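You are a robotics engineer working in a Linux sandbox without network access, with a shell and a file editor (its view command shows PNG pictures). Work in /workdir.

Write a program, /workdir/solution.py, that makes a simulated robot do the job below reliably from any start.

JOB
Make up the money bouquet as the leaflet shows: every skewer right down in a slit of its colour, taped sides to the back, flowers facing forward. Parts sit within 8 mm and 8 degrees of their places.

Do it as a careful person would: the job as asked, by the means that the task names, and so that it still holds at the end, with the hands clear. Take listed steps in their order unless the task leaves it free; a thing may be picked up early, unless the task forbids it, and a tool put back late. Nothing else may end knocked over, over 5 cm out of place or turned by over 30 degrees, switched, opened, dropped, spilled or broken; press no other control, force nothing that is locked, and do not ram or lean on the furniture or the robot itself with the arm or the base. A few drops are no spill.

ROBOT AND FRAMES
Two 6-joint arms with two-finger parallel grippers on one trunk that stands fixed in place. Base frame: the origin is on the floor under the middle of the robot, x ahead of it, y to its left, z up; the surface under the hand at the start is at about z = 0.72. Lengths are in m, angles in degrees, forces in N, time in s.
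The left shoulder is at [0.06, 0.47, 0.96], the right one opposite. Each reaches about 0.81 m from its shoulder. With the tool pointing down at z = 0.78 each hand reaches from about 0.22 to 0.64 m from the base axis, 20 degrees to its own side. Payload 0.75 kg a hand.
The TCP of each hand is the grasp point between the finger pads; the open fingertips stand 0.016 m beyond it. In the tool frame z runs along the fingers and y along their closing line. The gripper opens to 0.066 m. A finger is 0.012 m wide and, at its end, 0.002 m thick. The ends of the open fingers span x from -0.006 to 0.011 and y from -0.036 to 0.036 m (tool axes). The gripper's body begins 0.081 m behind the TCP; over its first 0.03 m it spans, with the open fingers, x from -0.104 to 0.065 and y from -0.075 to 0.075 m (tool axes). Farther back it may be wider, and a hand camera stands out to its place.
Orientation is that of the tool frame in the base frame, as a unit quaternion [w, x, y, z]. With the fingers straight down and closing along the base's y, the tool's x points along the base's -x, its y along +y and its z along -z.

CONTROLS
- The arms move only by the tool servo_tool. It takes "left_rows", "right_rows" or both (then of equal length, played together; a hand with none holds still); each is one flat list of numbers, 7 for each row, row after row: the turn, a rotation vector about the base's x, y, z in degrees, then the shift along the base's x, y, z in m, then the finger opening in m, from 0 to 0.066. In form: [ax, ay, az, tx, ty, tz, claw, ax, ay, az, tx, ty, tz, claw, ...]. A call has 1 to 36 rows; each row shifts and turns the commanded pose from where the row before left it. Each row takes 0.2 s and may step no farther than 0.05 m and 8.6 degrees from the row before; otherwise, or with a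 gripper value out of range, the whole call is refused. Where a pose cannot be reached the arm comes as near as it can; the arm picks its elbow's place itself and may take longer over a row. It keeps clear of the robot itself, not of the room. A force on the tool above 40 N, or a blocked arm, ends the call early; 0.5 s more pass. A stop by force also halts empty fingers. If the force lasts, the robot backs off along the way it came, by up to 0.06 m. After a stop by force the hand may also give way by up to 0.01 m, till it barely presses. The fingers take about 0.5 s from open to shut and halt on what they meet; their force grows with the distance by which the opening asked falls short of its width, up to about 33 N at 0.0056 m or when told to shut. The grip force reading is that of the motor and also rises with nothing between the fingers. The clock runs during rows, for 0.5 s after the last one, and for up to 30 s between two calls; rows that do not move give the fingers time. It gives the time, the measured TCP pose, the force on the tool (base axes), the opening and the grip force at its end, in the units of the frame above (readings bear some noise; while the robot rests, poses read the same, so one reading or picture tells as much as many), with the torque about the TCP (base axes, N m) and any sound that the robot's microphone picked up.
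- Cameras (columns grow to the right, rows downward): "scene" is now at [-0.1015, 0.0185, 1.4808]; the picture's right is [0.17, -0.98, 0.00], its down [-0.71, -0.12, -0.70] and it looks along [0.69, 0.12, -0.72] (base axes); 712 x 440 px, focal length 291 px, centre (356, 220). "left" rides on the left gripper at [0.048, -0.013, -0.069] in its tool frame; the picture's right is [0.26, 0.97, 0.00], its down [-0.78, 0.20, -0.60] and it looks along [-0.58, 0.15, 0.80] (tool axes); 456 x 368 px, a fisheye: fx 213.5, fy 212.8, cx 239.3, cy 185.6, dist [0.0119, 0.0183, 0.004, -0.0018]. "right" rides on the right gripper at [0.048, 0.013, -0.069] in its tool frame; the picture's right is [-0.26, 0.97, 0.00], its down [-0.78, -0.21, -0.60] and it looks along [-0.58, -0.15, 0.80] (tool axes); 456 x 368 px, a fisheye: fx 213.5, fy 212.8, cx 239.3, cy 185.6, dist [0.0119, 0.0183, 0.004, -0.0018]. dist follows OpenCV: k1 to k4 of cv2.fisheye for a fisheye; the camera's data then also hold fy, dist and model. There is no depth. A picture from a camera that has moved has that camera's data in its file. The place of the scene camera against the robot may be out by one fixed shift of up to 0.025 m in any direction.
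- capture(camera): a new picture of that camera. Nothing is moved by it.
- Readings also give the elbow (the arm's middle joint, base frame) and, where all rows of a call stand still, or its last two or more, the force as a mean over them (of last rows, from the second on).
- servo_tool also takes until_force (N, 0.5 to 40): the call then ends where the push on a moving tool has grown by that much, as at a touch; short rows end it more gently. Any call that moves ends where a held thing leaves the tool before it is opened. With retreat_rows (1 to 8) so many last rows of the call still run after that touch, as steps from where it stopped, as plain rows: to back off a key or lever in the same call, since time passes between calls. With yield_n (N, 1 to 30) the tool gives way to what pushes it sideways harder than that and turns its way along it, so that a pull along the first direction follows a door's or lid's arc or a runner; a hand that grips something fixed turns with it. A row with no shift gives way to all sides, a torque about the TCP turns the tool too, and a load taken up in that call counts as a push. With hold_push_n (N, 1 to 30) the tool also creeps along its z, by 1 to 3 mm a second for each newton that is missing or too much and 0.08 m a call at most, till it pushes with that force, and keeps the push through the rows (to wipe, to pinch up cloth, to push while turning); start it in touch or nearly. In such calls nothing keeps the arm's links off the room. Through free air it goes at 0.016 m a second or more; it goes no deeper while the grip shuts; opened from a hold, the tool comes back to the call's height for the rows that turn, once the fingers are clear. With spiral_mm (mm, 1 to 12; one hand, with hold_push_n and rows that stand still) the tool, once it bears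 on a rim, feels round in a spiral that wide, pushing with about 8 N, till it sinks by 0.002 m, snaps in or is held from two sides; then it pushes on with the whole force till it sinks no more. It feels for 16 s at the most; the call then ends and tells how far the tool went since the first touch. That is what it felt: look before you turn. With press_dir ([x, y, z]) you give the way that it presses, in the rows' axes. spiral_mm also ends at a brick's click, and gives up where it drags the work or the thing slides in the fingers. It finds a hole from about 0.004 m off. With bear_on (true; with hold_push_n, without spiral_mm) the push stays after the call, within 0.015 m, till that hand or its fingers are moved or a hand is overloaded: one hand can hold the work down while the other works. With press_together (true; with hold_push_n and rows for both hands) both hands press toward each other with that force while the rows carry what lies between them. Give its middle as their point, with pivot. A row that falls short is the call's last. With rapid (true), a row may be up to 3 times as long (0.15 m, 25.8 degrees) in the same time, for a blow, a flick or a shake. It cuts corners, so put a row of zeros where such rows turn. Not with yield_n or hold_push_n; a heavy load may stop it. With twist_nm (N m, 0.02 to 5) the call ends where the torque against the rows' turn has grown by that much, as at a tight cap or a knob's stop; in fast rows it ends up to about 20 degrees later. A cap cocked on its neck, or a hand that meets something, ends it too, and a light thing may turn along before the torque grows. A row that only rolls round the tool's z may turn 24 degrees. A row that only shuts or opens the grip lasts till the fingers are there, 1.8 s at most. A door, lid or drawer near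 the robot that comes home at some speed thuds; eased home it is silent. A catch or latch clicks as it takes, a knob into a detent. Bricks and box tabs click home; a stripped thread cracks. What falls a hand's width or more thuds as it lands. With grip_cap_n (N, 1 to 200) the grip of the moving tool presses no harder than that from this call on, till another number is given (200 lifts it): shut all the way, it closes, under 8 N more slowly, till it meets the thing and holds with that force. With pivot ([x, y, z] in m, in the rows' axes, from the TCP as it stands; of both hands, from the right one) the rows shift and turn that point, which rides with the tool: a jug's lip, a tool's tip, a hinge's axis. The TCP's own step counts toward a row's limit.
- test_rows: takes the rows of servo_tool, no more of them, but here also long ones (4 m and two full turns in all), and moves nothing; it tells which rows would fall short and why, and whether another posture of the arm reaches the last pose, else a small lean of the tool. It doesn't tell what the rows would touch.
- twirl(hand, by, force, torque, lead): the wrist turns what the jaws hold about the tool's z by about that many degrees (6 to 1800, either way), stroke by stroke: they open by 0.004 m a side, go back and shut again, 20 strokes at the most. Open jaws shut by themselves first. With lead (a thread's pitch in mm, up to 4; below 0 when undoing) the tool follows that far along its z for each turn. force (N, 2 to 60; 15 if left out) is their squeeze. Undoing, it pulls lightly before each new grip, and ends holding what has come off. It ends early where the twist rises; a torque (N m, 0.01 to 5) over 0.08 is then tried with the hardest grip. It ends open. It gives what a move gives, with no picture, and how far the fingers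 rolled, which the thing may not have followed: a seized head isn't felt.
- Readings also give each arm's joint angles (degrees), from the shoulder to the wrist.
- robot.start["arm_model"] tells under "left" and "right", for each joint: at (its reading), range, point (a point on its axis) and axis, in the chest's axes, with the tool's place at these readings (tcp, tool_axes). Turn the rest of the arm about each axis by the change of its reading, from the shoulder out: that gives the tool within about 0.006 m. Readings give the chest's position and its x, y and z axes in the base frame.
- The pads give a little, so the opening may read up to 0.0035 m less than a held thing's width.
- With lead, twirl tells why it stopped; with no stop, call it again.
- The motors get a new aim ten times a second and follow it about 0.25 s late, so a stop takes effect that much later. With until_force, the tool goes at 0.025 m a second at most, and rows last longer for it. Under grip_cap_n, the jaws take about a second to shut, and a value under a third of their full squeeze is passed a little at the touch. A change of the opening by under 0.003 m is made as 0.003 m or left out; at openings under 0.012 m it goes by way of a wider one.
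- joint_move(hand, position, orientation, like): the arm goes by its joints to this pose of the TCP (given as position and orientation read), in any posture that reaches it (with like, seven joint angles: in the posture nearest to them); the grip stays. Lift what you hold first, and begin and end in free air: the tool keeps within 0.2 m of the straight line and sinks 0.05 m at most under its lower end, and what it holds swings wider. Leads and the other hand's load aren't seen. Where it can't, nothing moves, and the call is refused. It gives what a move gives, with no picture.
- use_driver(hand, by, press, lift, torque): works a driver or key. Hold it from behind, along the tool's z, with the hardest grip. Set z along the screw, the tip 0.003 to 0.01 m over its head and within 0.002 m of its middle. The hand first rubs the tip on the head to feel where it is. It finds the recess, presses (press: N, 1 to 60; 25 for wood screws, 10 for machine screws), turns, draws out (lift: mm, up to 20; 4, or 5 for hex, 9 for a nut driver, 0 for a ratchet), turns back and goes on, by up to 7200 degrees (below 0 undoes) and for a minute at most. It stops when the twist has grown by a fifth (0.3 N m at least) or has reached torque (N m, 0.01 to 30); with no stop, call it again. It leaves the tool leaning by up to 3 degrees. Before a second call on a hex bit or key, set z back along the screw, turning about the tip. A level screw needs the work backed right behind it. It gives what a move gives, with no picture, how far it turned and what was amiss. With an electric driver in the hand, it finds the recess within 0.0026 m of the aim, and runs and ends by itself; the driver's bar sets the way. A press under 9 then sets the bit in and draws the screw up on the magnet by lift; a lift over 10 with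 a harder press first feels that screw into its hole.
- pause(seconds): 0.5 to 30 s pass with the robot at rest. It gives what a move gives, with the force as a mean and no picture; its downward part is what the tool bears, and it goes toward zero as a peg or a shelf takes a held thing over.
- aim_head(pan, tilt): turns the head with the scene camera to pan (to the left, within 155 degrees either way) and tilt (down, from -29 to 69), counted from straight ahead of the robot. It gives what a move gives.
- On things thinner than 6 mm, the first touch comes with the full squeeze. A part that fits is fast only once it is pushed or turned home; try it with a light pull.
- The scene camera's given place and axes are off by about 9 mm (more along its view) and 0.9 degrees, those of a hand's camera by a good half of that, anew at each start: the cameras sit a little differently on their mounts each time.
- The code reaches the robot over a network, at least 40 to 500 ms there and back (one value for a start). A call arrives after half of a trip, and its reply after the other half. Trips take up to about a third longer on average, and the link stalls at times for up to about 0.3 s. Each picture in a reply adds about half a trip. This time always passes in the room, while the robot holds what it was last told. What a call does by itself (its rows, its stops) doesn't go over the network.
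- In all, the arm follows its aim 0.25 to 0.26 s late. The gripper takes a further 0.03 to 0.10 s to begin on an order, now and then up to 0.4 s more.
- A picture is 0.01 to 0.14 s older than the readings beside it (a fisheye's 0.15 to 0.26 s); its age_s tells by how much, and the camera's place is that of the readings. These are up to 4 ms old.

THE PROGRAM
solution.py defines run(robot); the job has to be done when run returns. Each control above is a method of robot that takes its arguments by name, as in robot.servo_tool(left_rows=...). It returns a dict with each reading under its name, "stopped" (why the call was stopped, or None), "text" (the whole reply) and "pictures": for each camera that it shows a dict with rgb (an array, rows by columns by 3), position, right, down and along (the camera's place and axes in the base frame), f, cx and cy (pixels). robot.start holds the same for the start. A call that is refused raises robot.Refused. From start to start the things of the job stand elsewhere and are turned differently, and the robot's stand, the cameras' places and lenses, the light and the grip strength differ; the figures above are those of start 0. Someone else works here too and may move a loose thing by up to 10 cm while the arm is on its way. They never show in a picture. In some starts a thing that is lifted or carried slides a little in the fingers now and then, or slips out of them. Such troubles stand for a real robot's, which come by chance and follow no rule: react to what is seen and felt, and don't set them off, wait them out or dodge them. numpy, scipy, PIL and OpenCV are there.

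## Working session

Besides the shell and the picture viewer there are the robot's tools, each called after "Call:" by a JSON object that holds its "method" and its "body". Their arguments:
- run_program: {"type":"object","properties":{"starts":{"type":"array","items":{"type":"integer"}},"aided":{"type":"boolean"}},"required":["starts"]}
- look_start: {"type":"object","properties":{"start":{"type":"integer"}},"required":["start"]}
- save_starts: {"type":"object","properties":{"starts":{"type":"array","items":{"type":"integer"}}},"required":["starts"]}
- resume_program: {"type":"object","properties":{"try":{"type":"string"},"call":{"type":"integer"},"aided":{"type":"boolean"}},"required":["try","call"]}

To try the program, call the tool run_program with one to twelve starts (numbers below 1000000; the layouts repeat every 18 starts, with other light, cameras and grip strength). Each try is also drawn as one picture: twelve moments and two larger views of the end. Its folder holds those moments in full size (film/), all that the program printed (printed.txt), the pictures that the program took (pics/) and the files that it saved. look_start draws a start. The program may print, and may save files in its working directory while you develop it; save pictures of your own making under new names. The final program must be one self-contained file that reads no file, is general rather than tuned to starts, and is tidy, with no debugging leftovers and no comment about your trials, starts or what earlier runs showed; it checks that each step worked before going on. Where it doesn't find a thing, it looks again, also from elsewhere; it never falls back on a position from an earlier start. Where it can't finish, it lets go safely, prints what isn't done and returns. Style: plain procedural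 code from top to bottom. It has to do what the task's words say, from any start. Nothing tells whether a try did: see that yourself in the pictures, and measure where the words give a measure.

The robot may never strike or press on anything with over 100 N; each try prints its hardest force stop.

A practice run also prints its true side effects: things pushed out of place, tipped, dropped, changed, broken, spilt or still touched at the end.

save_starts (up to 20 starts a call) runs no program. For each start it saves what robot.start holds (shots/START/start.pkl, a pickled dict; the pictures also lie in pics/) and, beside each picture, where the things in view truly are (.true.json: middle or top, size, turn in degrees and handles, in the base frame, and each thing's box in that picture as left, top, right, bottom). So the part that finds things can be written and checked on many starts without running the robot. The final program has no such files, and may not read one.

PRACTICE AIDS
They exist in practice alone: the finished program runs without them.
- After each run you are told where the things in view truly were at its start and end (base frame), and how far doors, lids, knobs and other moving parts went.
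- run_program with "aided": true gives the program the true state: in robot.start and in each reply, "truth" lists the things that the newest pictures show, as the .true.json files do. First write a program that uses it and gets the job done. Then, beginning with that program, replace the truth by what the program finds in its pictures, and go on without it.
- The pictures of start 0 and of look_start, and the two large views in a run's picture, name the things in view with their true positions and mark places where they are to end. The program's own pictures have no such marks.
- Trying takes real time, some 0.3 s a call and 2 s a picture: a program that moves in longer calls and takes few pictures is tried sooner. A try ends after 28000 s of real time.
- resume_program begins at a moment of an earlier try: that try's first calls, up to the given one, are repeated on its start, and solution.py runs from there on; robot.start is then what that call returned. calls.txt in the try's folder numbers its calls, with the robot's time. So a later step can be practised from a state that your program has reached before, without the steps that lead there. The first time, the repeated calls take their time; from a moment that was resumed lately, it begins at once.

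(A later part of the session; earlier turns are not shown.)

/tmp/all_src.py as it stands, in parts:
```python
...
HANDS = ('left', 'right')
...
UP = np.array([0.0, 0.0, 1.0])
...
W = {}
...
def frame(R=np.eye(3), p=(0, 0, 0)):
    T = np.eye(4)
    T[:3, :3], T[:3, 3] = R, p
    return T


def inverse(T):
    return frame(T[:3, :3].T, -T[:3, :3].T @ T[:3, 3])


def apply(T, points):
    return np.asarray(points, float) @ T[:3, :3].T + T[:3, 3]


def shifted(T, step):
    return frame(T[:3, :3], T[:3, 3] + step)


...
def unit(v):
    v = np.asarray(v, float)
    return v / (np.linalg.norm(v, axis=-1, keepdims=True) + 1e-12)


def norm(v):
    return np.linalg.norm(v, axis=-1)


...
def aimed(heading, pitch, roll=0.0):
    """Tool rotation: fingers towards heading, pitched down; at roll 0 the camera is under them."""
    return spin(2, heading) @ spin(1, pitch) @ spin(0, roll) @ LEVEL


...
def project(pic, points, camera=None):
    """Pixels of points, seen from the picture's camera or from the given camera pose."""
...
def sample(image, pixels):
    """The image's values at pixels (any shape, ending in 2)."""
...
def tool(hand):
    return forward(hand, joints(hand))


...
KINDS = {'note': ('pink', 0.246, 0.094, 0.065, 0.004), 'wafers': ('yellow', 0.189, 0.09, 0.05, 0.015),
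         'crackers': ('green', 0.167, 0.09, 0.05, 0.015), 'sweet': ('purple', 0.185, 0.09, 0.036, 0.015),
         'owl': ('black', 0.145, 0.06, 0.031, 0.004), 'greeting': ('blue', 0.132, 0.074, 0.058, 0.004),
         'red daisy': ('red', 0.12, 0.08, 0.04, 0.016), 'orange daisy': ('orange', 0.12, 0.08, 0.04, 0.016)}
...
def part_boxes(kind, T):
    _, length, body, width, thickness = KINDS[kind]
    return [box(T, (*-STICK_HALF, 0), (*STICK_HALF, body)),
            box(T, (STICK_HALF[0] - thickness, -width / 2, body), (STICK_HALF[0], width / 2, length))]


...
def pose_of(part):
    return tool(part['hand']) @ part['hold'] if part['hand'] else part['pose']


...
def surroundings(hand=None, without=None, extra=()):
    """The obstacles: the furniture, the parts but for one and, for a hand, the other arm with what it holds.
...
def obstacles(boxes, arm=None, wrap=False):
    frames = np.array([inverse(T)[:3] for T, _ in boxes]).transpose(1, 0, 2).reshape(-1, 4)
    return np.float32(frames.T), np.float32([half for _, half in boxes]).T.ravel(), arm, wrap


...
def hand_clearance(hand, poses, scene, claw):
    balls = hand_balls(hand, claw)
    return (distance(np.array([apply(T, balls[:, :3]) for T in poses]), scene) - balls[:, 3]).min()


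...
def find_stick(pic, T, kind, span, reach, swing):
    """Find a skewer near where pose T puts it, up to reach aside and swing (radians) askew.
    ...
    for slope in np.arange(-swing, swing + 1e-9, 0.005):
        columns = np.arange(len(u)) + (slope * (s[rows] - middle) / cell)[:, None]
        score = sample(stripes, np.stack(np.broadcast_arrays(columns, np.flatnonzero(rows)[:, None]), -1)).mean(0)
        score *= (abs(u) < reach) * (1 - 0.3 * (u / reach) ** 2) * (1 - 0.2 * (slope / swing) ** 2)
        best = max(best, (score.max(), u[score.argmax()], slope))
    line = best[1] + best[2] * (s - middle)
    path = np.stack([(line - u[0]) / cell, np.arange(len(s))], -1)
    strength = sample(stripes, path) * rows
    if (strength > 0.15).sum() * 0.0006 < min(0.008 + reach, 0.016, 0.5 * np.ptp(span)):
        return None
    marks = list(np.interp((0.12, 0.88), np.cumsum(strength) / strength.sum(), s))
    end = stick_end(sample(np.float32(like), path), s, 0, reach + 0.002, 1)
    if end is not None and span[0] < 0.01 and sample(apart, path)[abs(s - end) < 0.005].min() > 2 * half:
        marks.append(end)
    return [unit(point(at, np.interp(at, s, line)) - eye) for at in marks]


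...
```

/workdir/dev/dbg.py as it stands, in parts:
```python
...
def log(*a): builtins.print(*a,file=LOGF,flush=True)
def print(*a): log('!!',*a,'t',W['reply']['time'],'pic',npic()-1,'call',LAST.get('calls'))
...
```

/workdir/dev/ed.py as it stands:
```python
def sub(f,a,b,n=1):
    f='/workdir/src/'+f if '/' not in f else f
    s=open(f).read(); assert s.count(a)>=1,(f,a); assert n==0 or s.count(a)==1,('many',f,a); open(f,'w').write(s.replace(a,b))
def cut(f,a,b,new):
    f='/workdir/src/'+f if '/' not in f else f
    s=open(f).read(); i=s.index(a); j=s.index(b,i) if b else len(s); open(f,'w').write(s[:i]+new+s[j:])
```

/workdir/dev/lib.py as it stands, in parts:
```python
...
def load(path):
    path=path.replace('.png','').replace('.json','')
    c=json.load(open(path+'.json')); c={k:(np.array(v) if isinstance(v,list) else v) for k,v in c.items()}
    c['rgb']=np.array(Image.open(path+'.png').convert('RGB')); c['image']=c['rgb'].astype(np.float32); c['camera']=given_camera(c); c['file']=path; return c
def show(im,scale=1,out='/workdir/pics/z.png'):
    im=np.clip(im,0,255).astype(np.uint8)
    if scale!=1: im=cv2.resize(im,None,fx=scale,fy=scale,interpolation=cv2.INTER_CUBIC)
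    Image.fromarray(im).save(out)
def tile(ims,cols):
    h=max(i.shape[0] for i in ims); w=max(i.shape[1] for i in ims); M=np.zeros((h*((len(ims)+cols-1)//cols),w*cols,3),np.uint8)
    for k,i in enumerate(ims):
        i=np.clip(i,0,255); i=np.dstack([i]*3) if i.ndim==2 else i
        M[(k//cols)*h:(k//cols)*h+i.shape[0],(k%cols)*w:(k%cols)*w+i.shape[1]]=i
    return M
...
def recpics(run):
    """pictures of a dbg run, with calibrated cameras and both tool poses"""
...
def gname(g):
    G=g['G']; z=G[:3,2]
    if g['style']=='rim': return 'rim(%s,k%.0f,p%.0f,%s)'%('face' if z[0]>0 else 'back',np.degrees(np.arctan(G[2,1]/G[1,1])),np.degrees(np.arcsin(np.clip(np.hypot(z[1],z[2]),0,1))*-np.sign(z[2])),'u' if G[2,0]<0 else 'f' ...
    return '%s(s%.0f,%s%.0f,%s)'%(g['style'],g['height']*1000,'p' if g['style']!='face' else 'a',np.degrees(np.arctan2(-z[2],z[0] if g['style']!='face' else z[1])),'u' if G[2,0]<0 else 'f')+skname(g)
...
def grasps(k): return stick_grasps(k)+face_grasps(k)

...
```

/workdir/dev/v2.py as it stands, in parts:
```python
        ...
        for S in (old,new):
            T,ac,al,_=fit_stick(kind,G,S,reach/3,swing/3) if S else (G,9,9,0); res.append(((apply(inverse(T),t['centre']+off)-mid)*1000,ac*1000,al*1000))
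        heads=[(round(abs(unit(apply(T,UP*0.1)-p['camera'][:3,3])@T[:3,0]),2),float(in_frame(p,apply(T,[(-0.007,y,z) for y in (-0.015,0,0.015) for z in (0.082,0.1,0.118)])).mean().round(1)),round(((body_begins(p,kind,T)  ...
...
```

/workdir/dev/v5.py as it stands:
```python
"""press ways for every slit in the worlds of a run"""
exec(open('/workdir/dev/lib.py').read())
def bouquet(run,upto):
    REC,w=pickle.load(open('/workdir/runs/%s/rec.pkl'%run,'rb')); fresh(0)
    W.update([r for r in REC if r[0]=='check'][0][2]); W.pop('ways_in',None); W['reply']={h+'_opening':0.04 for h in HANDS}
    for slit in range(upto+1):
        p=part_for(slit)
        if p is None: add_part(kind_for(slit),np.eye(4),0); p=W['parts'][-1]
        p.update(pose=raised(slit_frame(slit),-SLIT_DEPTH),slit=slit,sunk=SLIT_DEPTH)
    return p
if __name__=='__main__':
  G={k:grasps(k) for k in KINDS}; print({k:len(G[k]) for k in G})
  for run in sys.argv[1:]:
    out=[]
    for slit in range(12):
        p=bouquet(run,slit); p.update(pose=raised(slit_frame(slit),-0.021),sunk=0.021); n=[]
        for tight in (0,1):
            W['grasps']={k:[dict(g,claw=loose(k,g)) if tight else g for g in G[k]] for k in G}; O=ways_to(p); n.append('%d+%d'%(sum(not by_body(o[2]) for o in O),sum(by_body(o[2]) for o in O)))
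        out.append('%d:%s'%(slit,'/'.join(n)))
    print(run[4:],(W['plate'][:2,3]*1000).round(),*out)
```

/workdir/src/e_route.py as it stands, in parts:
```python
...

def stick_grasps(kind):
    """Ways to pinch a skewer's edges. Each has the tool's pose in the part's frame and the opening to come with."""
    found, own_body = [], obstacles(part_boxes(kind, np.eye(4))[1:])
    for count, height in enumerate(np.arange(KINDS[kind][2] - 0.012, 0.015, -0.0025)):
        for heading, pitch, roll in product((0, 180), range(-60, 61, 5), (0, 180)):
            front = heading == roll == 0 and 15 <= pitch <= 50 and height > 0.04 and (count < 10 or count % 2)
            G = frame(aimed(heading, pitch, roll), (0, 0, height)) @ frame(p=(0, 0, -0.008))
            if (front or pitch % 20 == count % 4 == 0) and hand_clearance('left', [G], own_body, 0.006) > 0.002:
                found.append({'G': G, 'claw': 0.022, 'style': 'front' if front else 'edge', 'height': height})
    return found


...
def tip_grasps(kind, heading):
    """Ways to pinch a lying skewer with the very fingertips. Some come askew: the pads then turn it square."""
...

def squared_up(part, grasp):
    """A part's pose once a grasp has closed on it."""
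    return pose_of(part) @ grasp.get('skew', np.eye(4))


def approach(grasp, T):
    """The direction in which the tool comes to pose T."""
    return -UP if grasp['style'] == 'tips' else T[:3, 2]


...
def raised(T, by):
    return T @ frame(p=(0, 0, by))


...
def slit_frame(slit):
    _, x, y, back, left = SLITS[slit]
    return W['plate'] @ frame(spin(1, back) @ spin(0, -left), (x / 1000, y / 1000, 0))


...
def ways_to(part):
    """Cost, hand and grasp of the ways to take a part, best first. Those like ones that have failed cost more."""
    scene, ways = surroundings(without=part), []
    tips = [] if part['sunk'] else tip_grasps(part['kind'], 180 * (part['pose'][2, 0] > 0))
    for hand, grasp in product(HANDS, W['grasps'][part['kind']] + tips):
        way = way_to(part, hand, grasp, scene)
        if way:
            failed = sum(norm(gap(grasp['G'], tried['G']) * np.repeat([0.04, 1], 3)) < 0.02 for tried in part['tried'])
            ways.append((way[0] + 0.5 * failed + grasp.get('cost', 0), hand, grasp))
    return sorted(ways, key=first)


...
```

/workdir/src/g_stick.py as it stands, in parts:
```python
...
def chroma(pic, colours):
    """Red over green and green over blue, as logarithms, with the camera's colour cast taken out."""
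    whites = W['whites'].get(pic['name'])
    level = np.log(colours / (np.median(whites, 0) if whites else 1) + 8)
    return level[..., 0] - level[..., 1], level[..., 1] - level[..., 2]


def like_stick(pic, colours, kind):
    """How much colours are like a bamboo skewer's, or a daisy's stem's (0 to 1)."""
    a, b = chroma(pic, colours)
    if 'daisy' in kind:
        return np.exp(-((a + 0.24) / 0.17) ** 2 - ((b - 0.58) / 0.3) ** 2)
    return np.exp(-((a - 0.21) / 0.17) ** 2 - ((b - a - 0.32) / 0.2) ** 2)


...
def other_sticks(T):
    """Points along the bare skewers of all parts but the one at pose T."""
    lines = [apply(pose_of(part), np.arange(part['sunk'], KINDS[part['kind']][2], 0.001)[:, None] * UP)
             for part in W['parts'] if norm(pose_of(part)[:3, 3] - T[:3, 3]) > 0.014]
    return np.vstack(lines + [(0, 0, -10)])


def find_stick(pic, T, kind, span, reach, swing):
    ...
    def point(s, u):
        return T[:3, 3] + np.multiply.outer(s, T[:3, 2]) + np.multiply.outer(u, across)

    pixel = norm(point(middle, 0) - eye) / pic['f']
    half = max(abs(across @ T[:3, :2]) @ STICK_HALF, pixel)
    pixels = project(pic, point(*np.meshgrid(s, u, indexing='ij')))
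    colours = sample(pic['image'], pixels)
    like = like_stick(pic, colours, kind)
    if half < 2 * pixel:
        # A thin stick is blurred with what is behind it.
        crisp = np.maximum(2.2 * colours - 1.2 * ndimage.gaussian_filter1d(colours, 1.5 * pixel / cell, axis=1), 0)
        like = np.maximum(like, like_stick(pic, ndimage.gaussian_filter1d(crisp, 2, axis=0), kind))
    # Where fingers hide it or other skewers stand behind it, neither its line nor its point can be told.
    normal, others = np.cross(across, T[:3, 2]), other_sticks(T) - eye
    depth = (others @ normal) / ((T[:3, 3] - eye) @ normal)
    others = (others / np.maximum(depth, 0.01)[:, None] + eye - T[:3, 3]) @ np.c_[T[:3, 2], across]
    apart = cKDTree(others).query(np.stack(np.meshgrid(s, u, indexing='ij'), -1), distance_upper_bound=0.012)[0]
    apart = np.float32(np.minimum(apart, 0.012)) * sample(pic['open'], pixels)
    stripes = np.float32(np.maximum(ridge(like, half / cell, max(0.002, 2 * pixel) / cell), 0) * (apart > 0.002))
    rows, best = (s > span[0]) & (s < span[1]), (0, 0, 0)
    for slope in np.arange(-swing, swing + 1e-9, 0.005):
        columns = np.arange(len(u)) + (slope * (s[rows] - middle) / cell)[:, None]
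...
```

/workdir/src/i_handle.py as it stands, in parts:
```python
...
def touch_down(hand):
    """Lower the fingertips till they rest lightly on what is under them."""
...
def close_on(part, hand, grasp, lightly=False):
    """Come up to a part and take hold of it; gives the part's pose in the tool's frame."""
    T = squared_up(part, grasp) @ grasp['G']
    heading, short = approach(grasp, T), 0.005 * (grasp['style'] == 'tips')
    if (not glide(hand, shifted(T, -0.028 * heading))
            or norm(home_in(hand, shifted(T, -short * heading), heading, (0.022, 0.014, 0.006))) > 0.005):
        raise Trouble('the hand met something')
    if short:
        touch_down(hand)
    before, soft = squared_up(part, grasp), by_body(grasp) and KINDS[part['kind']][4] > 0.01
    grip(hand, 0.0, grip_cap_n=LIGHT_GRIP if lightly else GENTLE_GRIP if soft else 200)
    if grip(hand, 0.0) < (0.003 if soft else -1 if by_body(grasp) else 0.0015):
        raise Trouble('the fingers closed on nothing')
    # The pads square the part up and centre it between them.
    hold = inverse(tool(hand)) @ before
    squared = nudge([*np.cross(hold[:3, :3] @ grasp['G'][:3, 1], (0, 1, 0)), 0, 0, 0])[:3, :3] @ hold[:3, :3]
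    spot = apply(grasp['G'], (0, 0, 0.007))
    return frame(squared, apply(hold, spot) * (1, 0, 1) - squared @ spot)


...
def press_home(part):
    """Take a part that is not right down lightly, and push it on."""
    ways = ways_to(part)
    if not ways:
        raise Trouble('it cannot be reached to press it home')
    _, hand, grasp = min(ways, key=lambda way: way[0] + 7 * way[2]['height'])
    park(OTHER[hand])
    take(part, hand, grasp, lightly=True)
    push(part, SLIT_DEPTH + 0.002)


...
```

View /workdir/pics/z.png

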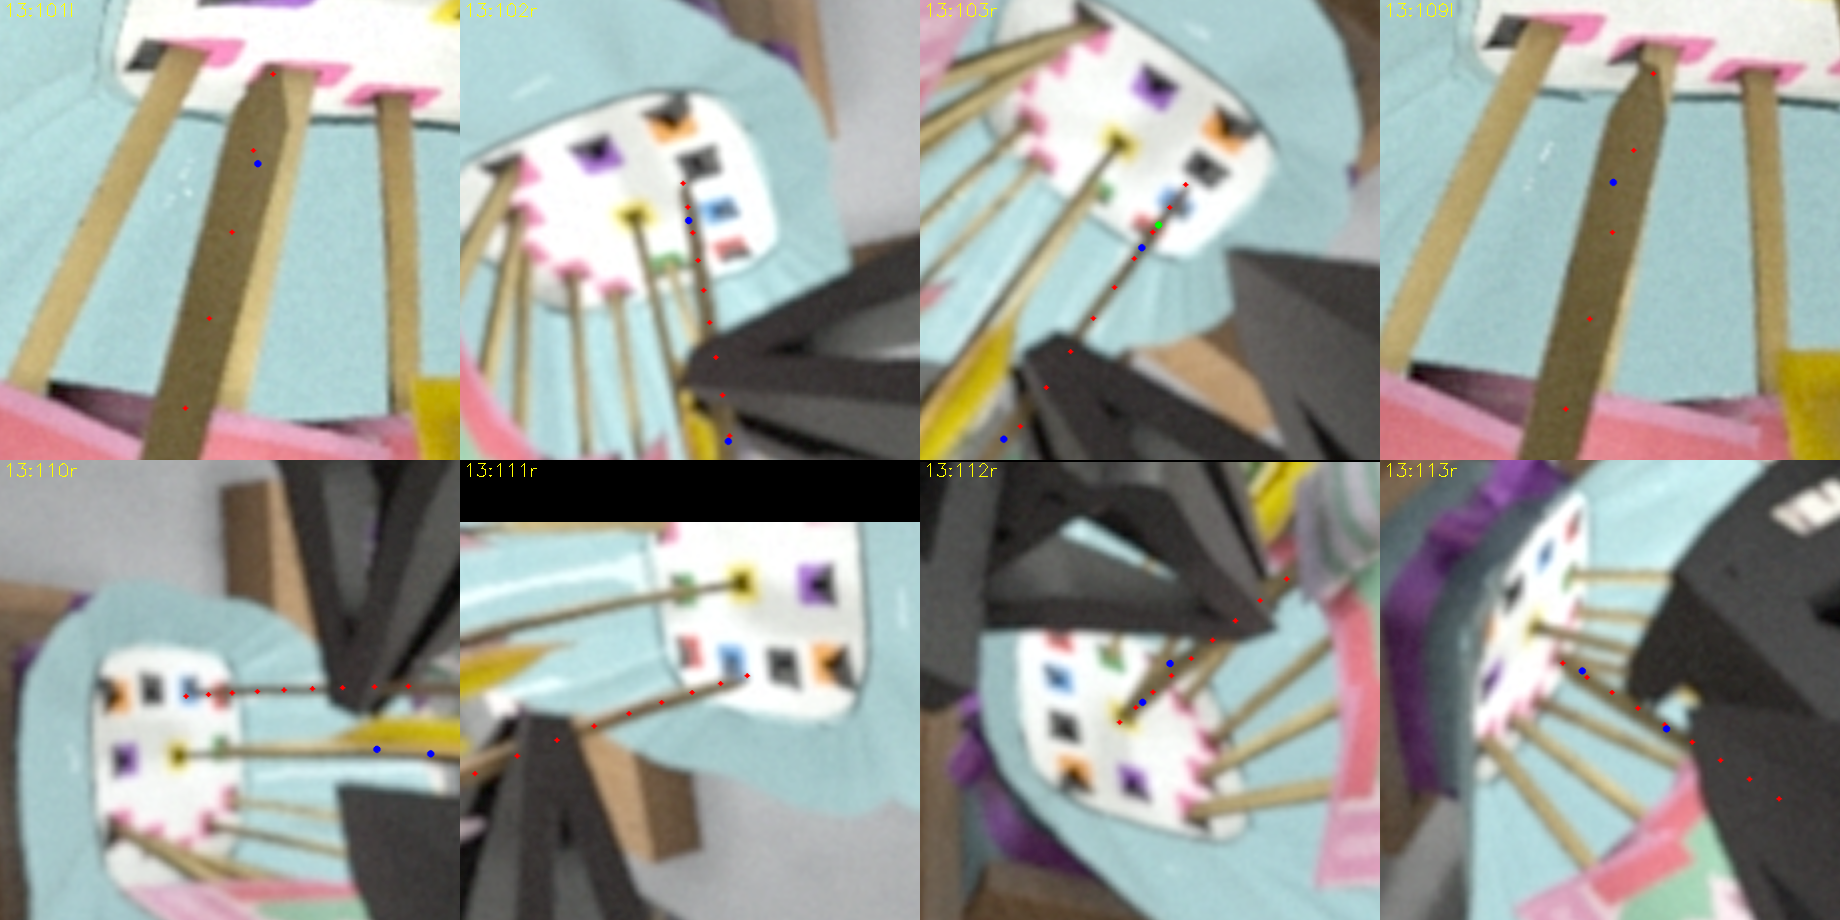

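```bash
cd /workdir; cat > /tmp/e3.py <<'E'
exec(open('/workdir/dev/ed.py').read())
sub('e_route.py','''def squared_up(''','''def pokes(kind):
    """Ways to lay the nearly shut fingers across the top of a thick body, POKE_GAP above it."""
    found, length, body = [], KINDS[kind][1], obstacles(part_boxes(kind, np.eye(4)))
    for heading, pitch, roll in product(range(-40, 41, 20), (20, 35, 50), (0, 180)):
        G = frame(aimed(heading, pitch, roll), (0.002, 0, length + 0.03)) @ frame(p=(-0.0035, 0, -0.016))
        for _ in range(4):
            G = shifted(G, UP * (POKE_GAP - hand_clearance('left', [G], body, 0.004)))
        found.append({'G': G, 'claw': 0.004, 'style': 'poke', 'height': length, 'cost': abs(heading) / 100 + abs(pitch - 35) / 100})
    return found


def squared_up(''')
sub('e_route.py','''def stick_grasps(kind):''','''POKE_GAP = 0.003


def stick_grasps(kind):''')
sub('e_route.py',"""    return -UP if grasp['style'] == 'tips' else T[:3, 2]""","""    return {'tips': -UP, 'poke': -T[:3, :3] @ grasp['G'][2, :3]}.get(grasp['style'], T[:3, 2])""")
sub('e_route.py',"""    scene, ways = surroundings(without=part), []
    tips = [] if part['sunk'] else tip_grasps(part['kind'], 180 * (part['pose'][2, 0] > 0))
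    for hand, grasp in product(HANDS, W['grasps'][part['kind']] + tips):""","""    kind, scene, ways = part['kind'], surroundings(without=part), []
    more = [] if part['sunk'] else tip_grasps(kind, 180 * (part['pose'][2, 0] > 0))
    more += pokes(kind) if part['slit'] is not None and KINDS[kind][4] > 0.01 else []
    for hand, grasp in product(HANDS, W['grasps'][kind] + more):""")
sub('i_handle.py',"""    if short:
        touch_down(hand)
""","""    if grasp['style'] == 'poke':
        return inverse(tool(hand)) @ raised(pose_of(part), POKE_GAP)
    if short:
        touch_down(hand)
""")
sub('i_handle.py',"Take a part that is not right down lightly, and push it on.","Push a part on that is not right down, by a light grip or from on top.")
sub('g_stick.py','''    """Points along the bare skewers of all parts but the one at pose T."""
    lines = [apply(pose_of(part), np.arange(part['sunk'], KINDS[part['kind']][2], 0.001)[:, None] * UP)''','''    """Points along the skewers of all parts but the one at pose T."""
    lines = [apply(pose_of(part), np.arange(part['sunk'], KINDS[part['kind']][2] + 0.035, 0.001)[:, None] * UP)''')
E
python3 /tmp/e3.py; cat > dev/v6.py <<'E'
__name__='x'; exec(open('/workdir/dev/v5.py').read())
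W['grasps']={k:grasps(k) for k in KINDS}
for run in sys.argv[1:]:
    out=[]
    for slit in (5,6,7,10,11):
        p=bouquet(run,slit); p.update(pose=raised(slit_frame(slit),-0.021),sunk=0.021); O=ways_to(p); b=min(O,key=lambda way: way[0] + 7 * way[2]['height'],default=None)
        out.append('%d:%d/%d %s'%(slit,sum(o[2]['style']=='poke' for o in O),len(O),b and b[1][0]+gname(b[2])+'%.1f'%b[0]))
    print(run[4:],*out)
E
OPENBLAS_NUM_THREADS=1 python3 dev/v6.py 035_start12 035_start13 035_start14 035_start15 035_start16 035_start17 035_start24 035_start28
cat > dev/v7.py <<'E'
exec(open('/workdir/dev/lib.py').read())
run='035_start13'; P=recpics(run); REC,w=pickle.load(open('/workdir/runs/%s/rec.pkl'%run,'rb'))
for i in (102,103,110,111):
    r=next(r for r in REC if r[0]=='find' and r[1]==i); p=P[i]; p['camera']=r[2]; T=r[3]; eye=r[2][:3,3]; across=unit(np.cross(T[:3,2],apply(T,UP*0.04)-eye))
    u=np.arange(-0.007,0.0071,0.001); c=np.mean([sample(p['image'],project(p,apply(T,UP*s)+u[:,None]*across)) for s in (0.028,0.032,0.036,0.04)],0)
    print(i,'dist %.0f'%(norm(eye-T[:3,3])*1000),W['whites'][p['name']][0]); print(c.T.round()); print(np.array(chroma(p,c)))
E
python3 dev/v7.py
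```

```text
start12 5:40/64 lfront(s58,p30,u)0.2 6:30/30 lpoke(s167,p35,u)0.1 7:33/33 rpoke(s185,p35,u)0.0 10:31/31 lpoke(s120,p35,u)0.1 11:33/35 rpoke(s120,p35,u)0.1
start13 5:41/65 lfront(s58,p30,u)0.2 6:30/30 lpoke(s167,p35,u)0.1 7:32/32 rpoke(s185,p35,u)0.0 10:27/27 lpoke(s120,p35,u)0.1 11:32/34 rpoke(s120,p35,u)0.1
start14 5:31/48 rfront(s58,p30,u)0.2 6:39/39 lpoke(s167,p35,u)0.1 7:26/26 rpoke(s185,p35,u)0.0 10:46/46 lpoke(s120,p35,u)0.1 11:25/27 rpoke(s120,p35,u)0.1
start15 5:38/60 rfront(s58,p30,u)0.2 6:38/38 lpoke(s167,p35,u)0.1 7:26/26 rpoke(s185,p35,u)0.0 10:39/39 lpoke(s120,p35,u)0.1 11:28/30 rpoke(s120,p35,u)0.1
start16 5:32/54 lfront(s58,p30,u)0.2 6:28/28 lpoke(s167,p35,u)0.1 7:33/33 rpoke(s185,p35,u)0.0 10:31/31 lpoke(s120,p35,u)0.1 11:33/35 rpoke(s120,p35,u)0.1
start17 5:32/49 rfront(s58,p30,u)0.2 6:41/41 lpoke(s167,p35,u)0.1 7:26/26 rpoke(s185,p35,u)0.0 10:43/43 lpoke(s120,p35,u)0.1 11:26/28 rpoke(s120,p35,u)0.1
start24 5:27/40 rfront(s58,p30,u)0.2 6:34/34 lpoke(s167,p35,u)0.1 7:26/26 rpoke(s185,p35,u)0.0 10:37/37 lpoke(s120,p35,u)0.1 11:29/31 rpoke(s120,p35,u)0.1
start28 5:27/40 rfront(s58,p30,u)0.2 6:34/34 lpoke(s167,p35,u)0.1 7:26/26 rpoke(s185,p35,u)0.0 10:37/37 lpoke(s120,p35,u)0.1 11:29/31 rpoke(s120,p35,u)0.1Traceback (most recent call last):
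  File "/workdir/dev/v7.py", line 6, in <module>
    print(i,'dist %.0f'%(norm(eye-T[:3,3])*1000),W['whites'][p['name']][0]); print(c.T.round()); print(np.array(chroma(p,c)))
                                                 ~~~~~~~~~~~~~~~~~~~~~~^^^
IndexError: list index out of range
```

```bash
cd /workdir; sed -i "s/W\['whites'\]\[p\['name'\]\]\[0\]/len(W['whites'][p['name']])/" dev/v7.py; python3 dev/v7.py; python3 - <<'E'
import pickle,glob,numpy as np
np.set_printoptions(precision=2,suppress=True)
for f in sorted(glob.glob('/workdir/runs/03[15]_start*/rec.pkl')):
    w=pickle.load(open(f,'rb'))[1]; print(f[14:25],*[(len(w['whites'][h]),np.median(w['whites'][h],0) if w['whites'][h] else None) for h in('left','right')])
E
```

```text
102 dist 216 0
[[170. 165. 159. 167. 172. 148. 110.  97. 123. 177. 215. 218. 200. 187. 180.]
 [184. 171. 166. 181. 185. 154. 105.  87. 118. 178. 219. 217. 197. 187. 187.]
 [150. 132. 128. 151. 165. 135.  84.  64. 101. 170. 216. 217. 197. 188. 187.]]
[[-0.07 -0.04 -0.04 -0.07 -0.07 -0.04  0.05  0.1   0.04 -0.01 -0.02  0.    0.02  0.   -0.03]
 [ 0.19  0.25  0.25  0.17  0.11  0.13  0.2   0.28  0.14  0.04  0.01  0.   -0.   -0.   -0.  ]]
103 dist 205 0
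[[157. 162. 165. 170. 179. 168. 126.  92. 109. 142. 154. 158. 162. 164. 163.]
 [201. 206. 208. 211. 213. 189. 133.  94. 121. 169. 193. 201. 205. 209. 207.]
 [203. 209. 210. 213. 212. 184. 122.  80. 110. 166. 194. 203. 208. 211. 209.]]
[[-0.24 -0.23 -0.23 -0.21 -0.17 -0.11 -0.05 -0.02 -0.09 -0.17 -0.21 -0.23 -0.23 -0.23 -0.23]
 [-0.01 -0.01 -0.01 -0.01  0.    0.03  0.08  0.15  0.08  0.02 -0.   -0.01 -0.01 -0.01 -0.01]]
110 dist 262 0
[[162. 164. 166. 168. 168. 157. 129. 100. 110. 136. 149. 152. 153. 156. 160.]
 [206. 209. 209. 208. 202. 182. 144. 111. 126. 163. 185. 192. 196. 199. 203.]
 [208. 211. 212. 210. 202. 180. 138. 104. 121. 160. 185. 194. 198. 202. 205.]]
[[-0.23 -0.23 -0.22 -0.21 -0.18 -0.14 -0.11 -0.1  -0.13 -0.17 -0.2  -0.23 -0.23 -0.23 -0.23]
 [-0.01 -0.01 -0.01 -0.01 -0.    0.01  0.04  0.06  0.04  0.02 -0.   -0.01 -0.01 -0.01 -0.01]]
111 dist 217 0
[[155. 159. 165. 175. 181. 171. 138. 102.  97. 125. 149. 152. 150. 148. 147.]
 [200. 204. 210. 216. 212. 183. 131.  88.  94. 141. 182. 193. 192. 190. 188.]
 [202. 206. 212. 217. 210. 175. 115.  69.  78. 134. 180. 194. 195. 192. 190.]]
[[-0.24 -0.24 -0.23 -0.2  -0.15 -0.07  0.05  0.13  0.04 -0.11 -0.19 -0.23 -0.24 -0.24 -0.23]
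 [-0.01 -0.01 -0.01 -0.    0.01  0.04  0.12  0.23  0.16  0.05  0.01 -0.01 -0.01 -0.01 -0.01]]
031_start0/ (9, array([0.99, 1.  , 1.01], dtype=float32)) (8, array([1.01, 0.99, 1.  ], dtype=float32))
031_start1/ (5, array([1.01, 1.  , 1.  ], dtype=float32)) (1, array([1.01, 1.01, 0.97], dtype=float32))
031_start10 (1, array([1.  , 1.01, 0.99], dtype=float32)) (4, array([0.97, 1.01, 1.01], dtype=float32))
031_start11 (3, array([1.05, 0.99, 0.96], dtype=float32)) (0, None)
031_start2/ (2, array([1.04, 1.02, 0.94], dtype=float32)) (8, array([1.03, 1.  , 0.96], dtype=float32))
031_start3/ (3, array([1.01, 1.  , 0.99], dtype=float32)) (6, array([1.03, 1.02, 0.95], dtype=float32))
031_start4/ (0, None) (0, None)
031_start5/ (4, array([1.05, 1.01, 0.94], dtype=float32)) (4, array([1.05, 1.02, 0.94], dtype=float32))
031_start6/ (0, None) (2, array([1., 1., 1.], dtype=float32))
031_start7/ (0, None) (2, array([1.01, 1.  , 0.99], dtype=float32))
031_start8/ (4, array([1.02, 1.02, 0.96], dtype=float32)) (6, array([1.07, 1.  , 0.93], dtype=float32))
031_start9/ (9, array([1.01, 1.01, 0.98], dtype=float32)) (9, array([0.97, 1.01, 1.02], dtype=float32))
035_start12 (7, array([0.98, 1.02, 1.  ], dtype=float32)) (7, array([1.03, 1.01, 0.96], dtype=float32))
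035_start13 (3, array([1.  , 1.01, 0.99], dtype=float32)) (0, None)
035_start14 (4, array([1.03, 1.  , 0.96], dtype=float32)) (4, array([1.01, 1.01, 0.98], dtype=float32))
035_start15 (10, array([1.02, 1.  , 0.98], dtype=float32)) (7, array([1.04, 1.01, 0.95], dtype=float32))
035_start16 (10, array([1.  , 1.01, 0.99], dtype=float32)) (1, array([1.01, 1.  , 0.98], dtype=float32))
035_start17 (8, array([1.03, 1.01, 0.96], dtype=float32)) (8, array([1.05, 1.  , 0.95], dtype=float32))
035_start21 (5, array([0.99, 1.01, 1.  ], dtype=float32)) (1, array([1.02, 1.01, 0.97], dtype=float32))
035_start22 (8, array([1.  , 1.02, 0.98], dtype=float32)) (6, array([1.02, 1.02, 0.97], dtype=float32))
035_start24 (3, array([1.  , 1.01, 0.99], dtype=float32)) (10, array([1.06, 0.99, 0.95], dtype=float32))
035_start25 (1, array([1.  , 1.02, 0.98], dtype=float32)) (10, array([1.03, 1.  , 0.97], dtype=float32))
035_start28 (10, array([1.03, 1.  , 0.96], dtype=float32)) (9, array([1., 1., 1.], dtype=float32))
035_start29 (0, None) (6, array([0.98, 1.  , 1.02], dtype=float32))
```

```bash
cd /workdir; cat > /tmp/e4.py <<'E'
exec(open('/workdir/dev/ed.py').read())
cut('g_stick.py',"    if half < 2 * pixel:","    # Where fingers hide","""    # A thin stick is blurred with what is behind it.
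    for gain in (0.4, 0.8, 1.3) if half < 2 * pixel else ():
        crisp = np.maximum(colours + gain * (colours - ndimage.gaussian_filter1d(colours, 1.5 * pixel / cell, axis=1)), 0)
        like = np.maximum(like, like_stick(pic, ndimage.gaussian_filter1d(crisp, 2, axis=0), kind))
""")
E
python3 /tmp/e4.py; cp /tmp/v2.pkl /tmp/v2_old.pkl; sed -i 's/T,ac,al,_=fit_stick/T,ac,al,_k=fit_stick/' dev/v2.py; OPENBLAS_NUM_THREADS=1 python3 dev/v2.py 035; cat > dev/v2b.py <<'E'
import pickle,numpy as np
np.set_printoptions(precision=0,suppress=True)
R=pickle.load(open('/tmp/v2.pkl','rb')); O=pickle.load(open('/tmp/v2_old.pkl','rb'))
for r,o in zip(R,O):
    a,(b,ac,al)=o[6][1][0],r[6][1]
    if np.linalg.norm(a-b)>2.5 or r[5]!=o[5]: print(r[0][9:],r[1],r[3][:6],r[4],o[5],'=>',r[5],a,b,'%.1f %.1f'%(ac,al))
E
python3 dev/v2b.py
```

```text
12 102 sweet face(s152,a30,f) o2>0 3>3 => o2>0 3>2 [ 3.  7. -3.] [ 3.  7. -1.] 5.0 5.0
12 131 red da edge(s38,p-180,u) o3>3 2>2 => o3>3 2>3 [ 1.  5. -2.] [ 1.  5. -2.] 0.6 0.5
13 104 sweet front(s68,p20,u) o3>3 3>3 => o3>3 3>2 [-1.  1. -0.] [-1.  0. -0.] 0.3 0.7
13 109 sweet front(s68,p20,u) o2>2 2>2 0>0 2>2 2>2 => o2>2 2>0 0>0 2>2 2>2 [-13.  -5.  -3.] [ 5. -2. -0.] 1.5 5.0
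13 145 greeti front(s60,p30,u) o2>2 3>3 => o2>2 3>3 [ 4. -0. -4.] [ 3. -3. -4.] 1.1 1.0
14 84 note rack  2>2 2>2 =>  2>2 2>0 [5. 1. 2.] [3. 2. 2.] 7.0 6.0
14 260 greeti front(s57,p35,u) o2>2 0>0 2>2 => o2>2 0>0 2>0 [ 2.  3. -1.] [ 2.  3. -1.] 2.0 2.0
14 267 red da edge(s38,p-180,f) o3>2 3>3 => o3>2 3>2 [-3.  1. -8.] [-4.  0. -2.] 0.4 5.0
15 94 wafers front(s58,p30,u) o2>2 2>2 3>3 => o2>2 2>3 3>3 [ 2.  1. -6.] [ 2.  1. -6.] 0.4 0.8
15 145 red da face(s100,a120,u) o2>2 3>3 => o2>3 3>3 [ 3.  1. -1.] [4. 1. 0.] 0.5 1.0
16 41 note front(s72,p40,u) o3>3 2>2 => o3>3 2>3 [ 2. -2.  1.] [ 2. -2.  0.] 0.4 0.9
16 43 note front(s72,p40,u) o3>3 2>2 => o3>3 2>3 [ 3. -3. -0.] [ 2. -3. -1.] 0.4 0.9
22 125 greeti front(s57,p35,u) o2>2 3>3 => o2>0 3>3 [ 2.  4. -6.] [ 2.  2. -3.] 4.4 3.3
24 59 note front(s54,p25,u) o3>3 2>2 => o3>3 2>3 [ 1.  2. -1.] [ 1.  2. -1.] 0.4 0.7
25 131 greeti front(s57,p35,u) o2>2 3>3 => o2>0 3>3 [ 2.  2. -7.] [ 2.  2. -3.] 4.3 3.5
28 130 greeti front(s57,p35,u) o2>2 2>2 => o2>2 2>0 [ 2.  2. -1.] [ 3.  2. -1.] 2.0 2.0
29 90 note face(s226,a60,u) o2>2 3>3 => o2>3 3>3 [ 9. -1. -1.] [ 9. -1. -1.] 0.5 0.7
29 92 note face(s226,a60,u) o2>2 3>3 => o2>3 3>3 [ 8. -0. -2.] [ 8.  0. -2.] 0.5 0.7
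29 99 wafers face(s156,a60,u) o3>3 3>3 => o3>3 3>2 [-1. -1. -3.] [-1. -1. 12.] 0.5 3.0
29 156 sweet front(s68,p20,u) o2>2 3>3 => o2>2 3>3 [ 3.  2. -2.] [ 2.  7. -3.] 0.9 1.0
```

```bash
cd /workdir; cat > dev/v8.py <<'E'
"""v8.py RUN:i ..: find_stick's maps"""
exec(open('/workdir/dev/lib.py').read())
import inspect
src=inspect.getsource(find_stick).replace("    if (strength > 0.15)","    DBG.append((colours,like,apart,stripes,path))\n    if (strength > 0.15)"); DBG=[]; exec(src)
ims=[]
for a in sys.argv[1:]:
    run,i=a.split(':'); i=int(i); P=recpics(run); REC,w=pickle.load(open('/workdir/runs/%s/rec.pkl'%run,'rb'))
    r=next(r for r in REC if r[0]=='find' and r[1]==i); p=P[i]; p['camera']=r[2]; e=p['extra']; W['parts']=e['parts']; W['motors']=e['motors']
    res=find_stick(p,*r[3:8]); c,l,ap,st,path=DBG[-1]; print(a,res and len(res))
    m=np.dstack([st*600,l*255,(ap<0.002)*120.]); m=np.ascontiguousarray(np.clip(m,0,255).astype(np.uint8)); c=np.ascontiguousarray(c.astype(np.uint8))
    for x,y in path[::6]: cv2.circle(c,(int(x),int(y)),0,(255,0,0))
    ims+=[cv2.resize(x,None,fx=2,fy=4,interpolation=0) for x in (c,m)]
show(tile(ims,4))
E
python3 dev/v8.py 035_start13:110 035_start13:111
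```

```text
035_start13:110 None
035_start13:111 None
```

View /workdir/pics/z.png

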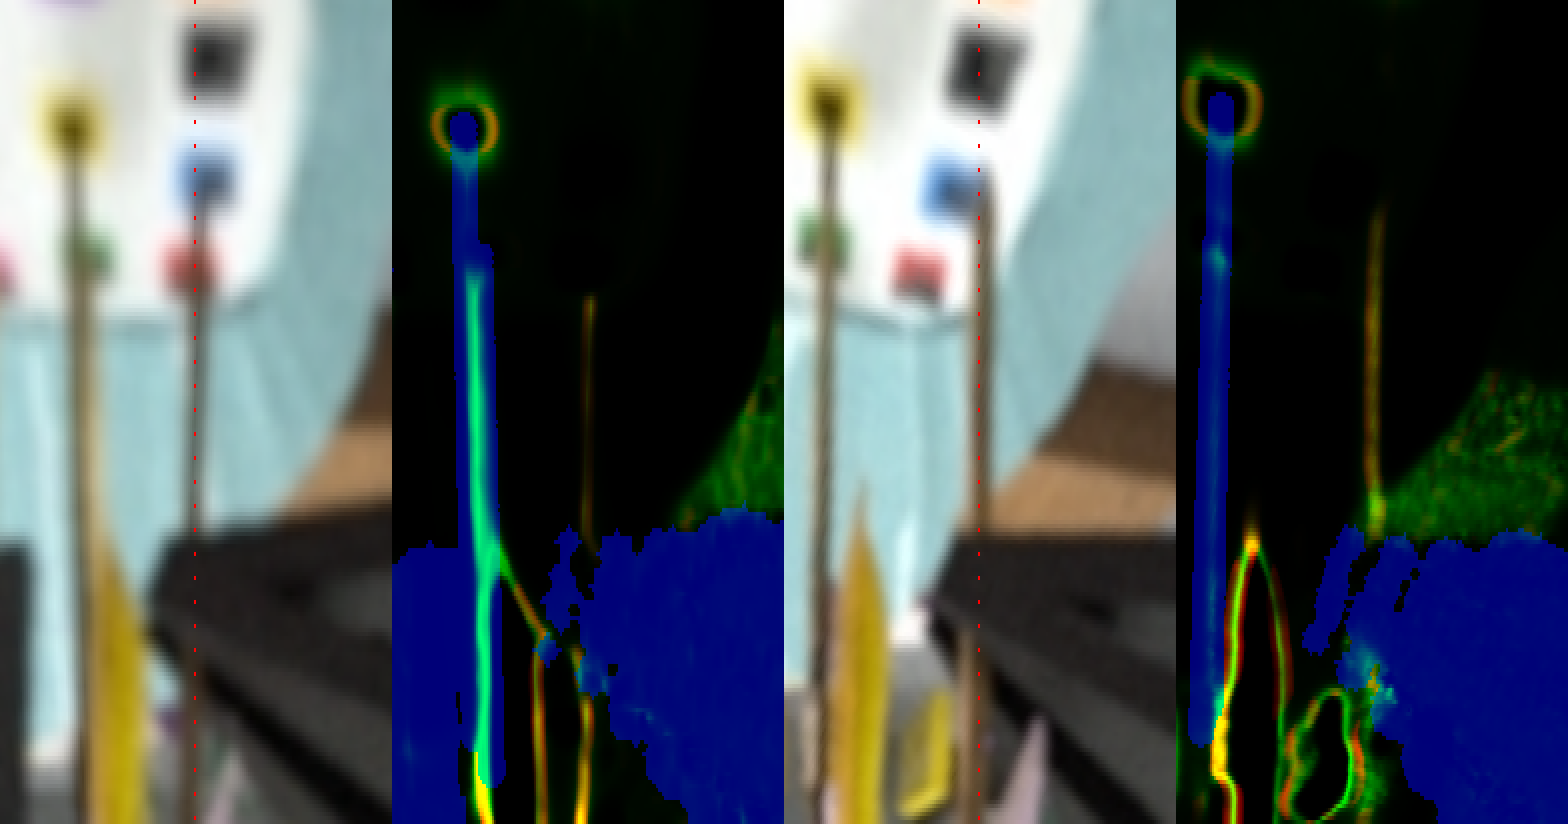

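```bash
cd /workdir; cat > /tmp/e5.py <<'E'
exec(open('/workdir/dev/ed.py').read())
cut('g_stick.py',"    # A thin stick is blurred","    # Where fingers hide","""    if half < 2 * pixel:
        # A thin stick is blurred with what is behind it, and in shade it is little more than a dark, warm line.
        behind = ndimage.gaussian_filter1d(colours, 1.5 * pixel / cell, axis=1)
        crisp = ndimage.gaussian_filter1d(np.maximum(2.2 * colours - 1.2 * behind, 0), 2, axis=0)
        red, green, blue = np.log((crisp + 30) / (behind + 30)).transpose(2, 0, 1)
        line = np.clip((red - blue) / 0.12, 0, 1) * np.clip(-green / 0.3, 0, 1)
        like = np.maximum.reduce([like, like_stick(pic, crisp, kind), 0.5 * line])
""")
E
python3 /tmp/e5.py; python3 dev/v8.py 035_start13:110 035_start13:111; OPENBLAS_NUM_THREADS=1 python3 dev/v2.py 035;python3 dev/v2b.py
```

```text
035_start13:110 3
035_start13:111 None
12 86 wafers front(s70,p15,u) o2>2 2>2 => o2>2 2>3 [ 3.  0. -4.] [3. 0. 4.] 0.4 1.3
12 102 sweet face(s152,a30,f) o2>0 3>3 => o2>0 3>2 [ 3.  7. -3.] [ 3.  7. -1.] 5.0 5.0
12 104 sweet front(s68,p20,u) o3>2 3>3 => o3>2 3>3 [ 6. -2. -8.] [ 6. -2. -3.] 0.6 1.9
12 195 orange face(s100,a60,f) o0>0 0>0 0>0 0>0 => o0>0 0>0 0>2 0>0 [11. 20. -2.] [-1. 18. -2.] 7.4 7.0
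13 101 sweet front(s68,p20,u) o2>2 2>3 3>3 => o2>2 2>3 3>3 [ 3. -1. -4.] [ 3. -1. -0.] 0.3 1.0
13 104 sweet front(s68,p20,u) o3>3 3>3 => o3>3 3>2 [-1.  1. -0.] [-1.  0. -0.] 0.3 0.7
13 109 sweet front(s68,p20,u) o2>2 2>2 0>0 2>2 2>2 => o2>2 2>3 0>0 2>2 2>2 [-13.  -5.  -3.] [ 4. -2. -9.] 0.4 1.3
13 119 sweet front(s68,p20,u) o2>2 2>3 3>3 => o2>2 2>3 3>3 [ 5. -0. -7.] [ 5. -1. -2.] 0.4 1.1
13 145 greeti front(s60,p30,u) o2>2 3>3 => o2>2 3>2 [ 4. -0. -4.] [ 3. -3.  1.] 0.9 5.0
14 84 note rack  2>2 2>2 =>  2>2 2>0 [5. 1. 2.] [3. 2. 2.] 7.0 6.0
14 233 cracke front(s58,p30,u) o2>2 3>3 => o2>2 3>3 [-1. -1. -2.] [-1. -1.  1.] 0.4 1.0
14 260 greeti front(s57,p35,u) o2>2 0>0 2>2 => o2>2 0>0 2>0 [ 2.  3. -1.] [ 2.  3. -1.] 2.0 2.0
14 267 red da edge(s38,p-180,f) o3>2 3>3 => o3>2 3>2 [-3.  1. -8.] [-4.  0. -2.] 0.4 5.0
15 135 greeti front(s57,p35,u) o2>2 3>3 => o2>2 3>3 [ 1.  3. -7.] [ 1.  3. -2.] 0.5 1.0
15 137 greeti front(s57,p35,u) o2>2 2>2 => o2>2 2>3 [ 1.  3. -6.] [ 1.  3. -5.] 0.4 1.0
15 145 red da face(s100,a120,u) o2>2 3>3 => o2>3 3>3 [ 3.  1. -1.] [4. 1. 0.] 0.5 1.0
16 41 note front(s72,p40,u) o3>3 2>2 => o3>3 2>3 [ 2. -2.  1.] [ 3. -2.  1.] 0.4 0.8
21 91 wafers front(s58,p30,u) o3>3 2>3 => o3>3 2>2 [ 1.  0. -1.] [2. 1. 0.] 0.4 1.1
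22 78 note front(s49,p35,u) o3>3 3>3 3>3 => o3>3 3>2 3>3 [ 2. -0. -1.] [ 1. -0. -0.] 0.6 0.7
22 125 greeti front(s57,p35,u) o2>2 3>3 => o2>0 3>3 [ 2.  4. -6.] [ 2.  1. -0.] 4.1 3.2
22 127 greeti front(s57,p35,u) o2>2 3>3 => o2>2 3>3 [ 2.  2. -7.] [ 2.  2. -4.] 0.4 1.0
22 150 orange face(s100,a60,f) o2>0 3>3 3>3 2>2 => o2>0 3>3 3>3 2>3 [ 2.  1. -3.] [ 2.  1. -3.] 0.5 0.6
24 50 note front(s54,p30,u) o3>3 3>3 => o3>3 3>2 [ 1. -2.  2.] [ 1. -2.  3.] 0.4 0.6
24 59 note front(s54,p25,u) o3>3 2>2 => o3>3 2>3 [ 1.  2. -1.] [ 1.  2. -1.] 0.4 0.5
24 128 greeti front(s57,p35,u) o2>2 0>0 3>3 => o2>2 0>3 3>3 [ 2.  3. -2.] [ 2.  3. -2.] 0.3 0.9
25 74 note front(s49,p35,u) o3>3 3>3 => o3>3 3>2 [ 2.  4. -1.] [ 2.  4. -0.] 0.5 0.8
25 76 note front(s49,p35,u) o3>3 3>3 => o3>3 3>2 [ 4.  3. -1.] [ 4.  3. -0.] 0.5 0.7
25 131 greeti front(s57,p35,u) o2>2 3>3 => o2>0 3>3 [ 2.  2. -7.] [ 2.  1. -2.] 4.1 3.3
28 130 greeti front(s57,p35,u) o2>2 2>2 => o2>2 2>0 [ 2.  2. -1.] [ 3.  2. -1.] 2.0 2.0
29 69 note front(s54,p25,u) o3>3 2>2 => o3>3 2>3 [ 1.  4. -0.] [ 1.  4. -1.] 0.4 0.6
29 90 note face(s226,a60,u) o2>2 3>3 => o2>3 3>3 [ 9. -1. -1.] [ 8. -1. -1.] 0.5 0.7
29 92 note face(s226,a60,u) o2>2 3>3 => o2>3 3>3 [ 8. -0. -2.] [ 7. -0. -1.] 0.5 0.7
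29 99 wafers face(s156,a60,u) o3>3 3>3 => o3>3 3>2 [-1. -1. -3.] [-1. -1. 12.] 0.5 3.0
29 156 sweet front(s68,p20,u) o2>2 3>3 => o2>2 3>3 [ 3.  2. -2.] [ 2.  7. -1.] 0.9 1.0
29 173 greeti front(s57,p35,u) o2>2 3>3 => o2>2 3>3 [ 2. -1. -5.] [ 2. -1. -2.] 0.5 0.9
29 175 greeti front(s57,p35,u) o2>2 2>2 => o2>2 2>3 [ 2.  0. -6.] [ 2.  0. -5.] 0.4 1.0
```

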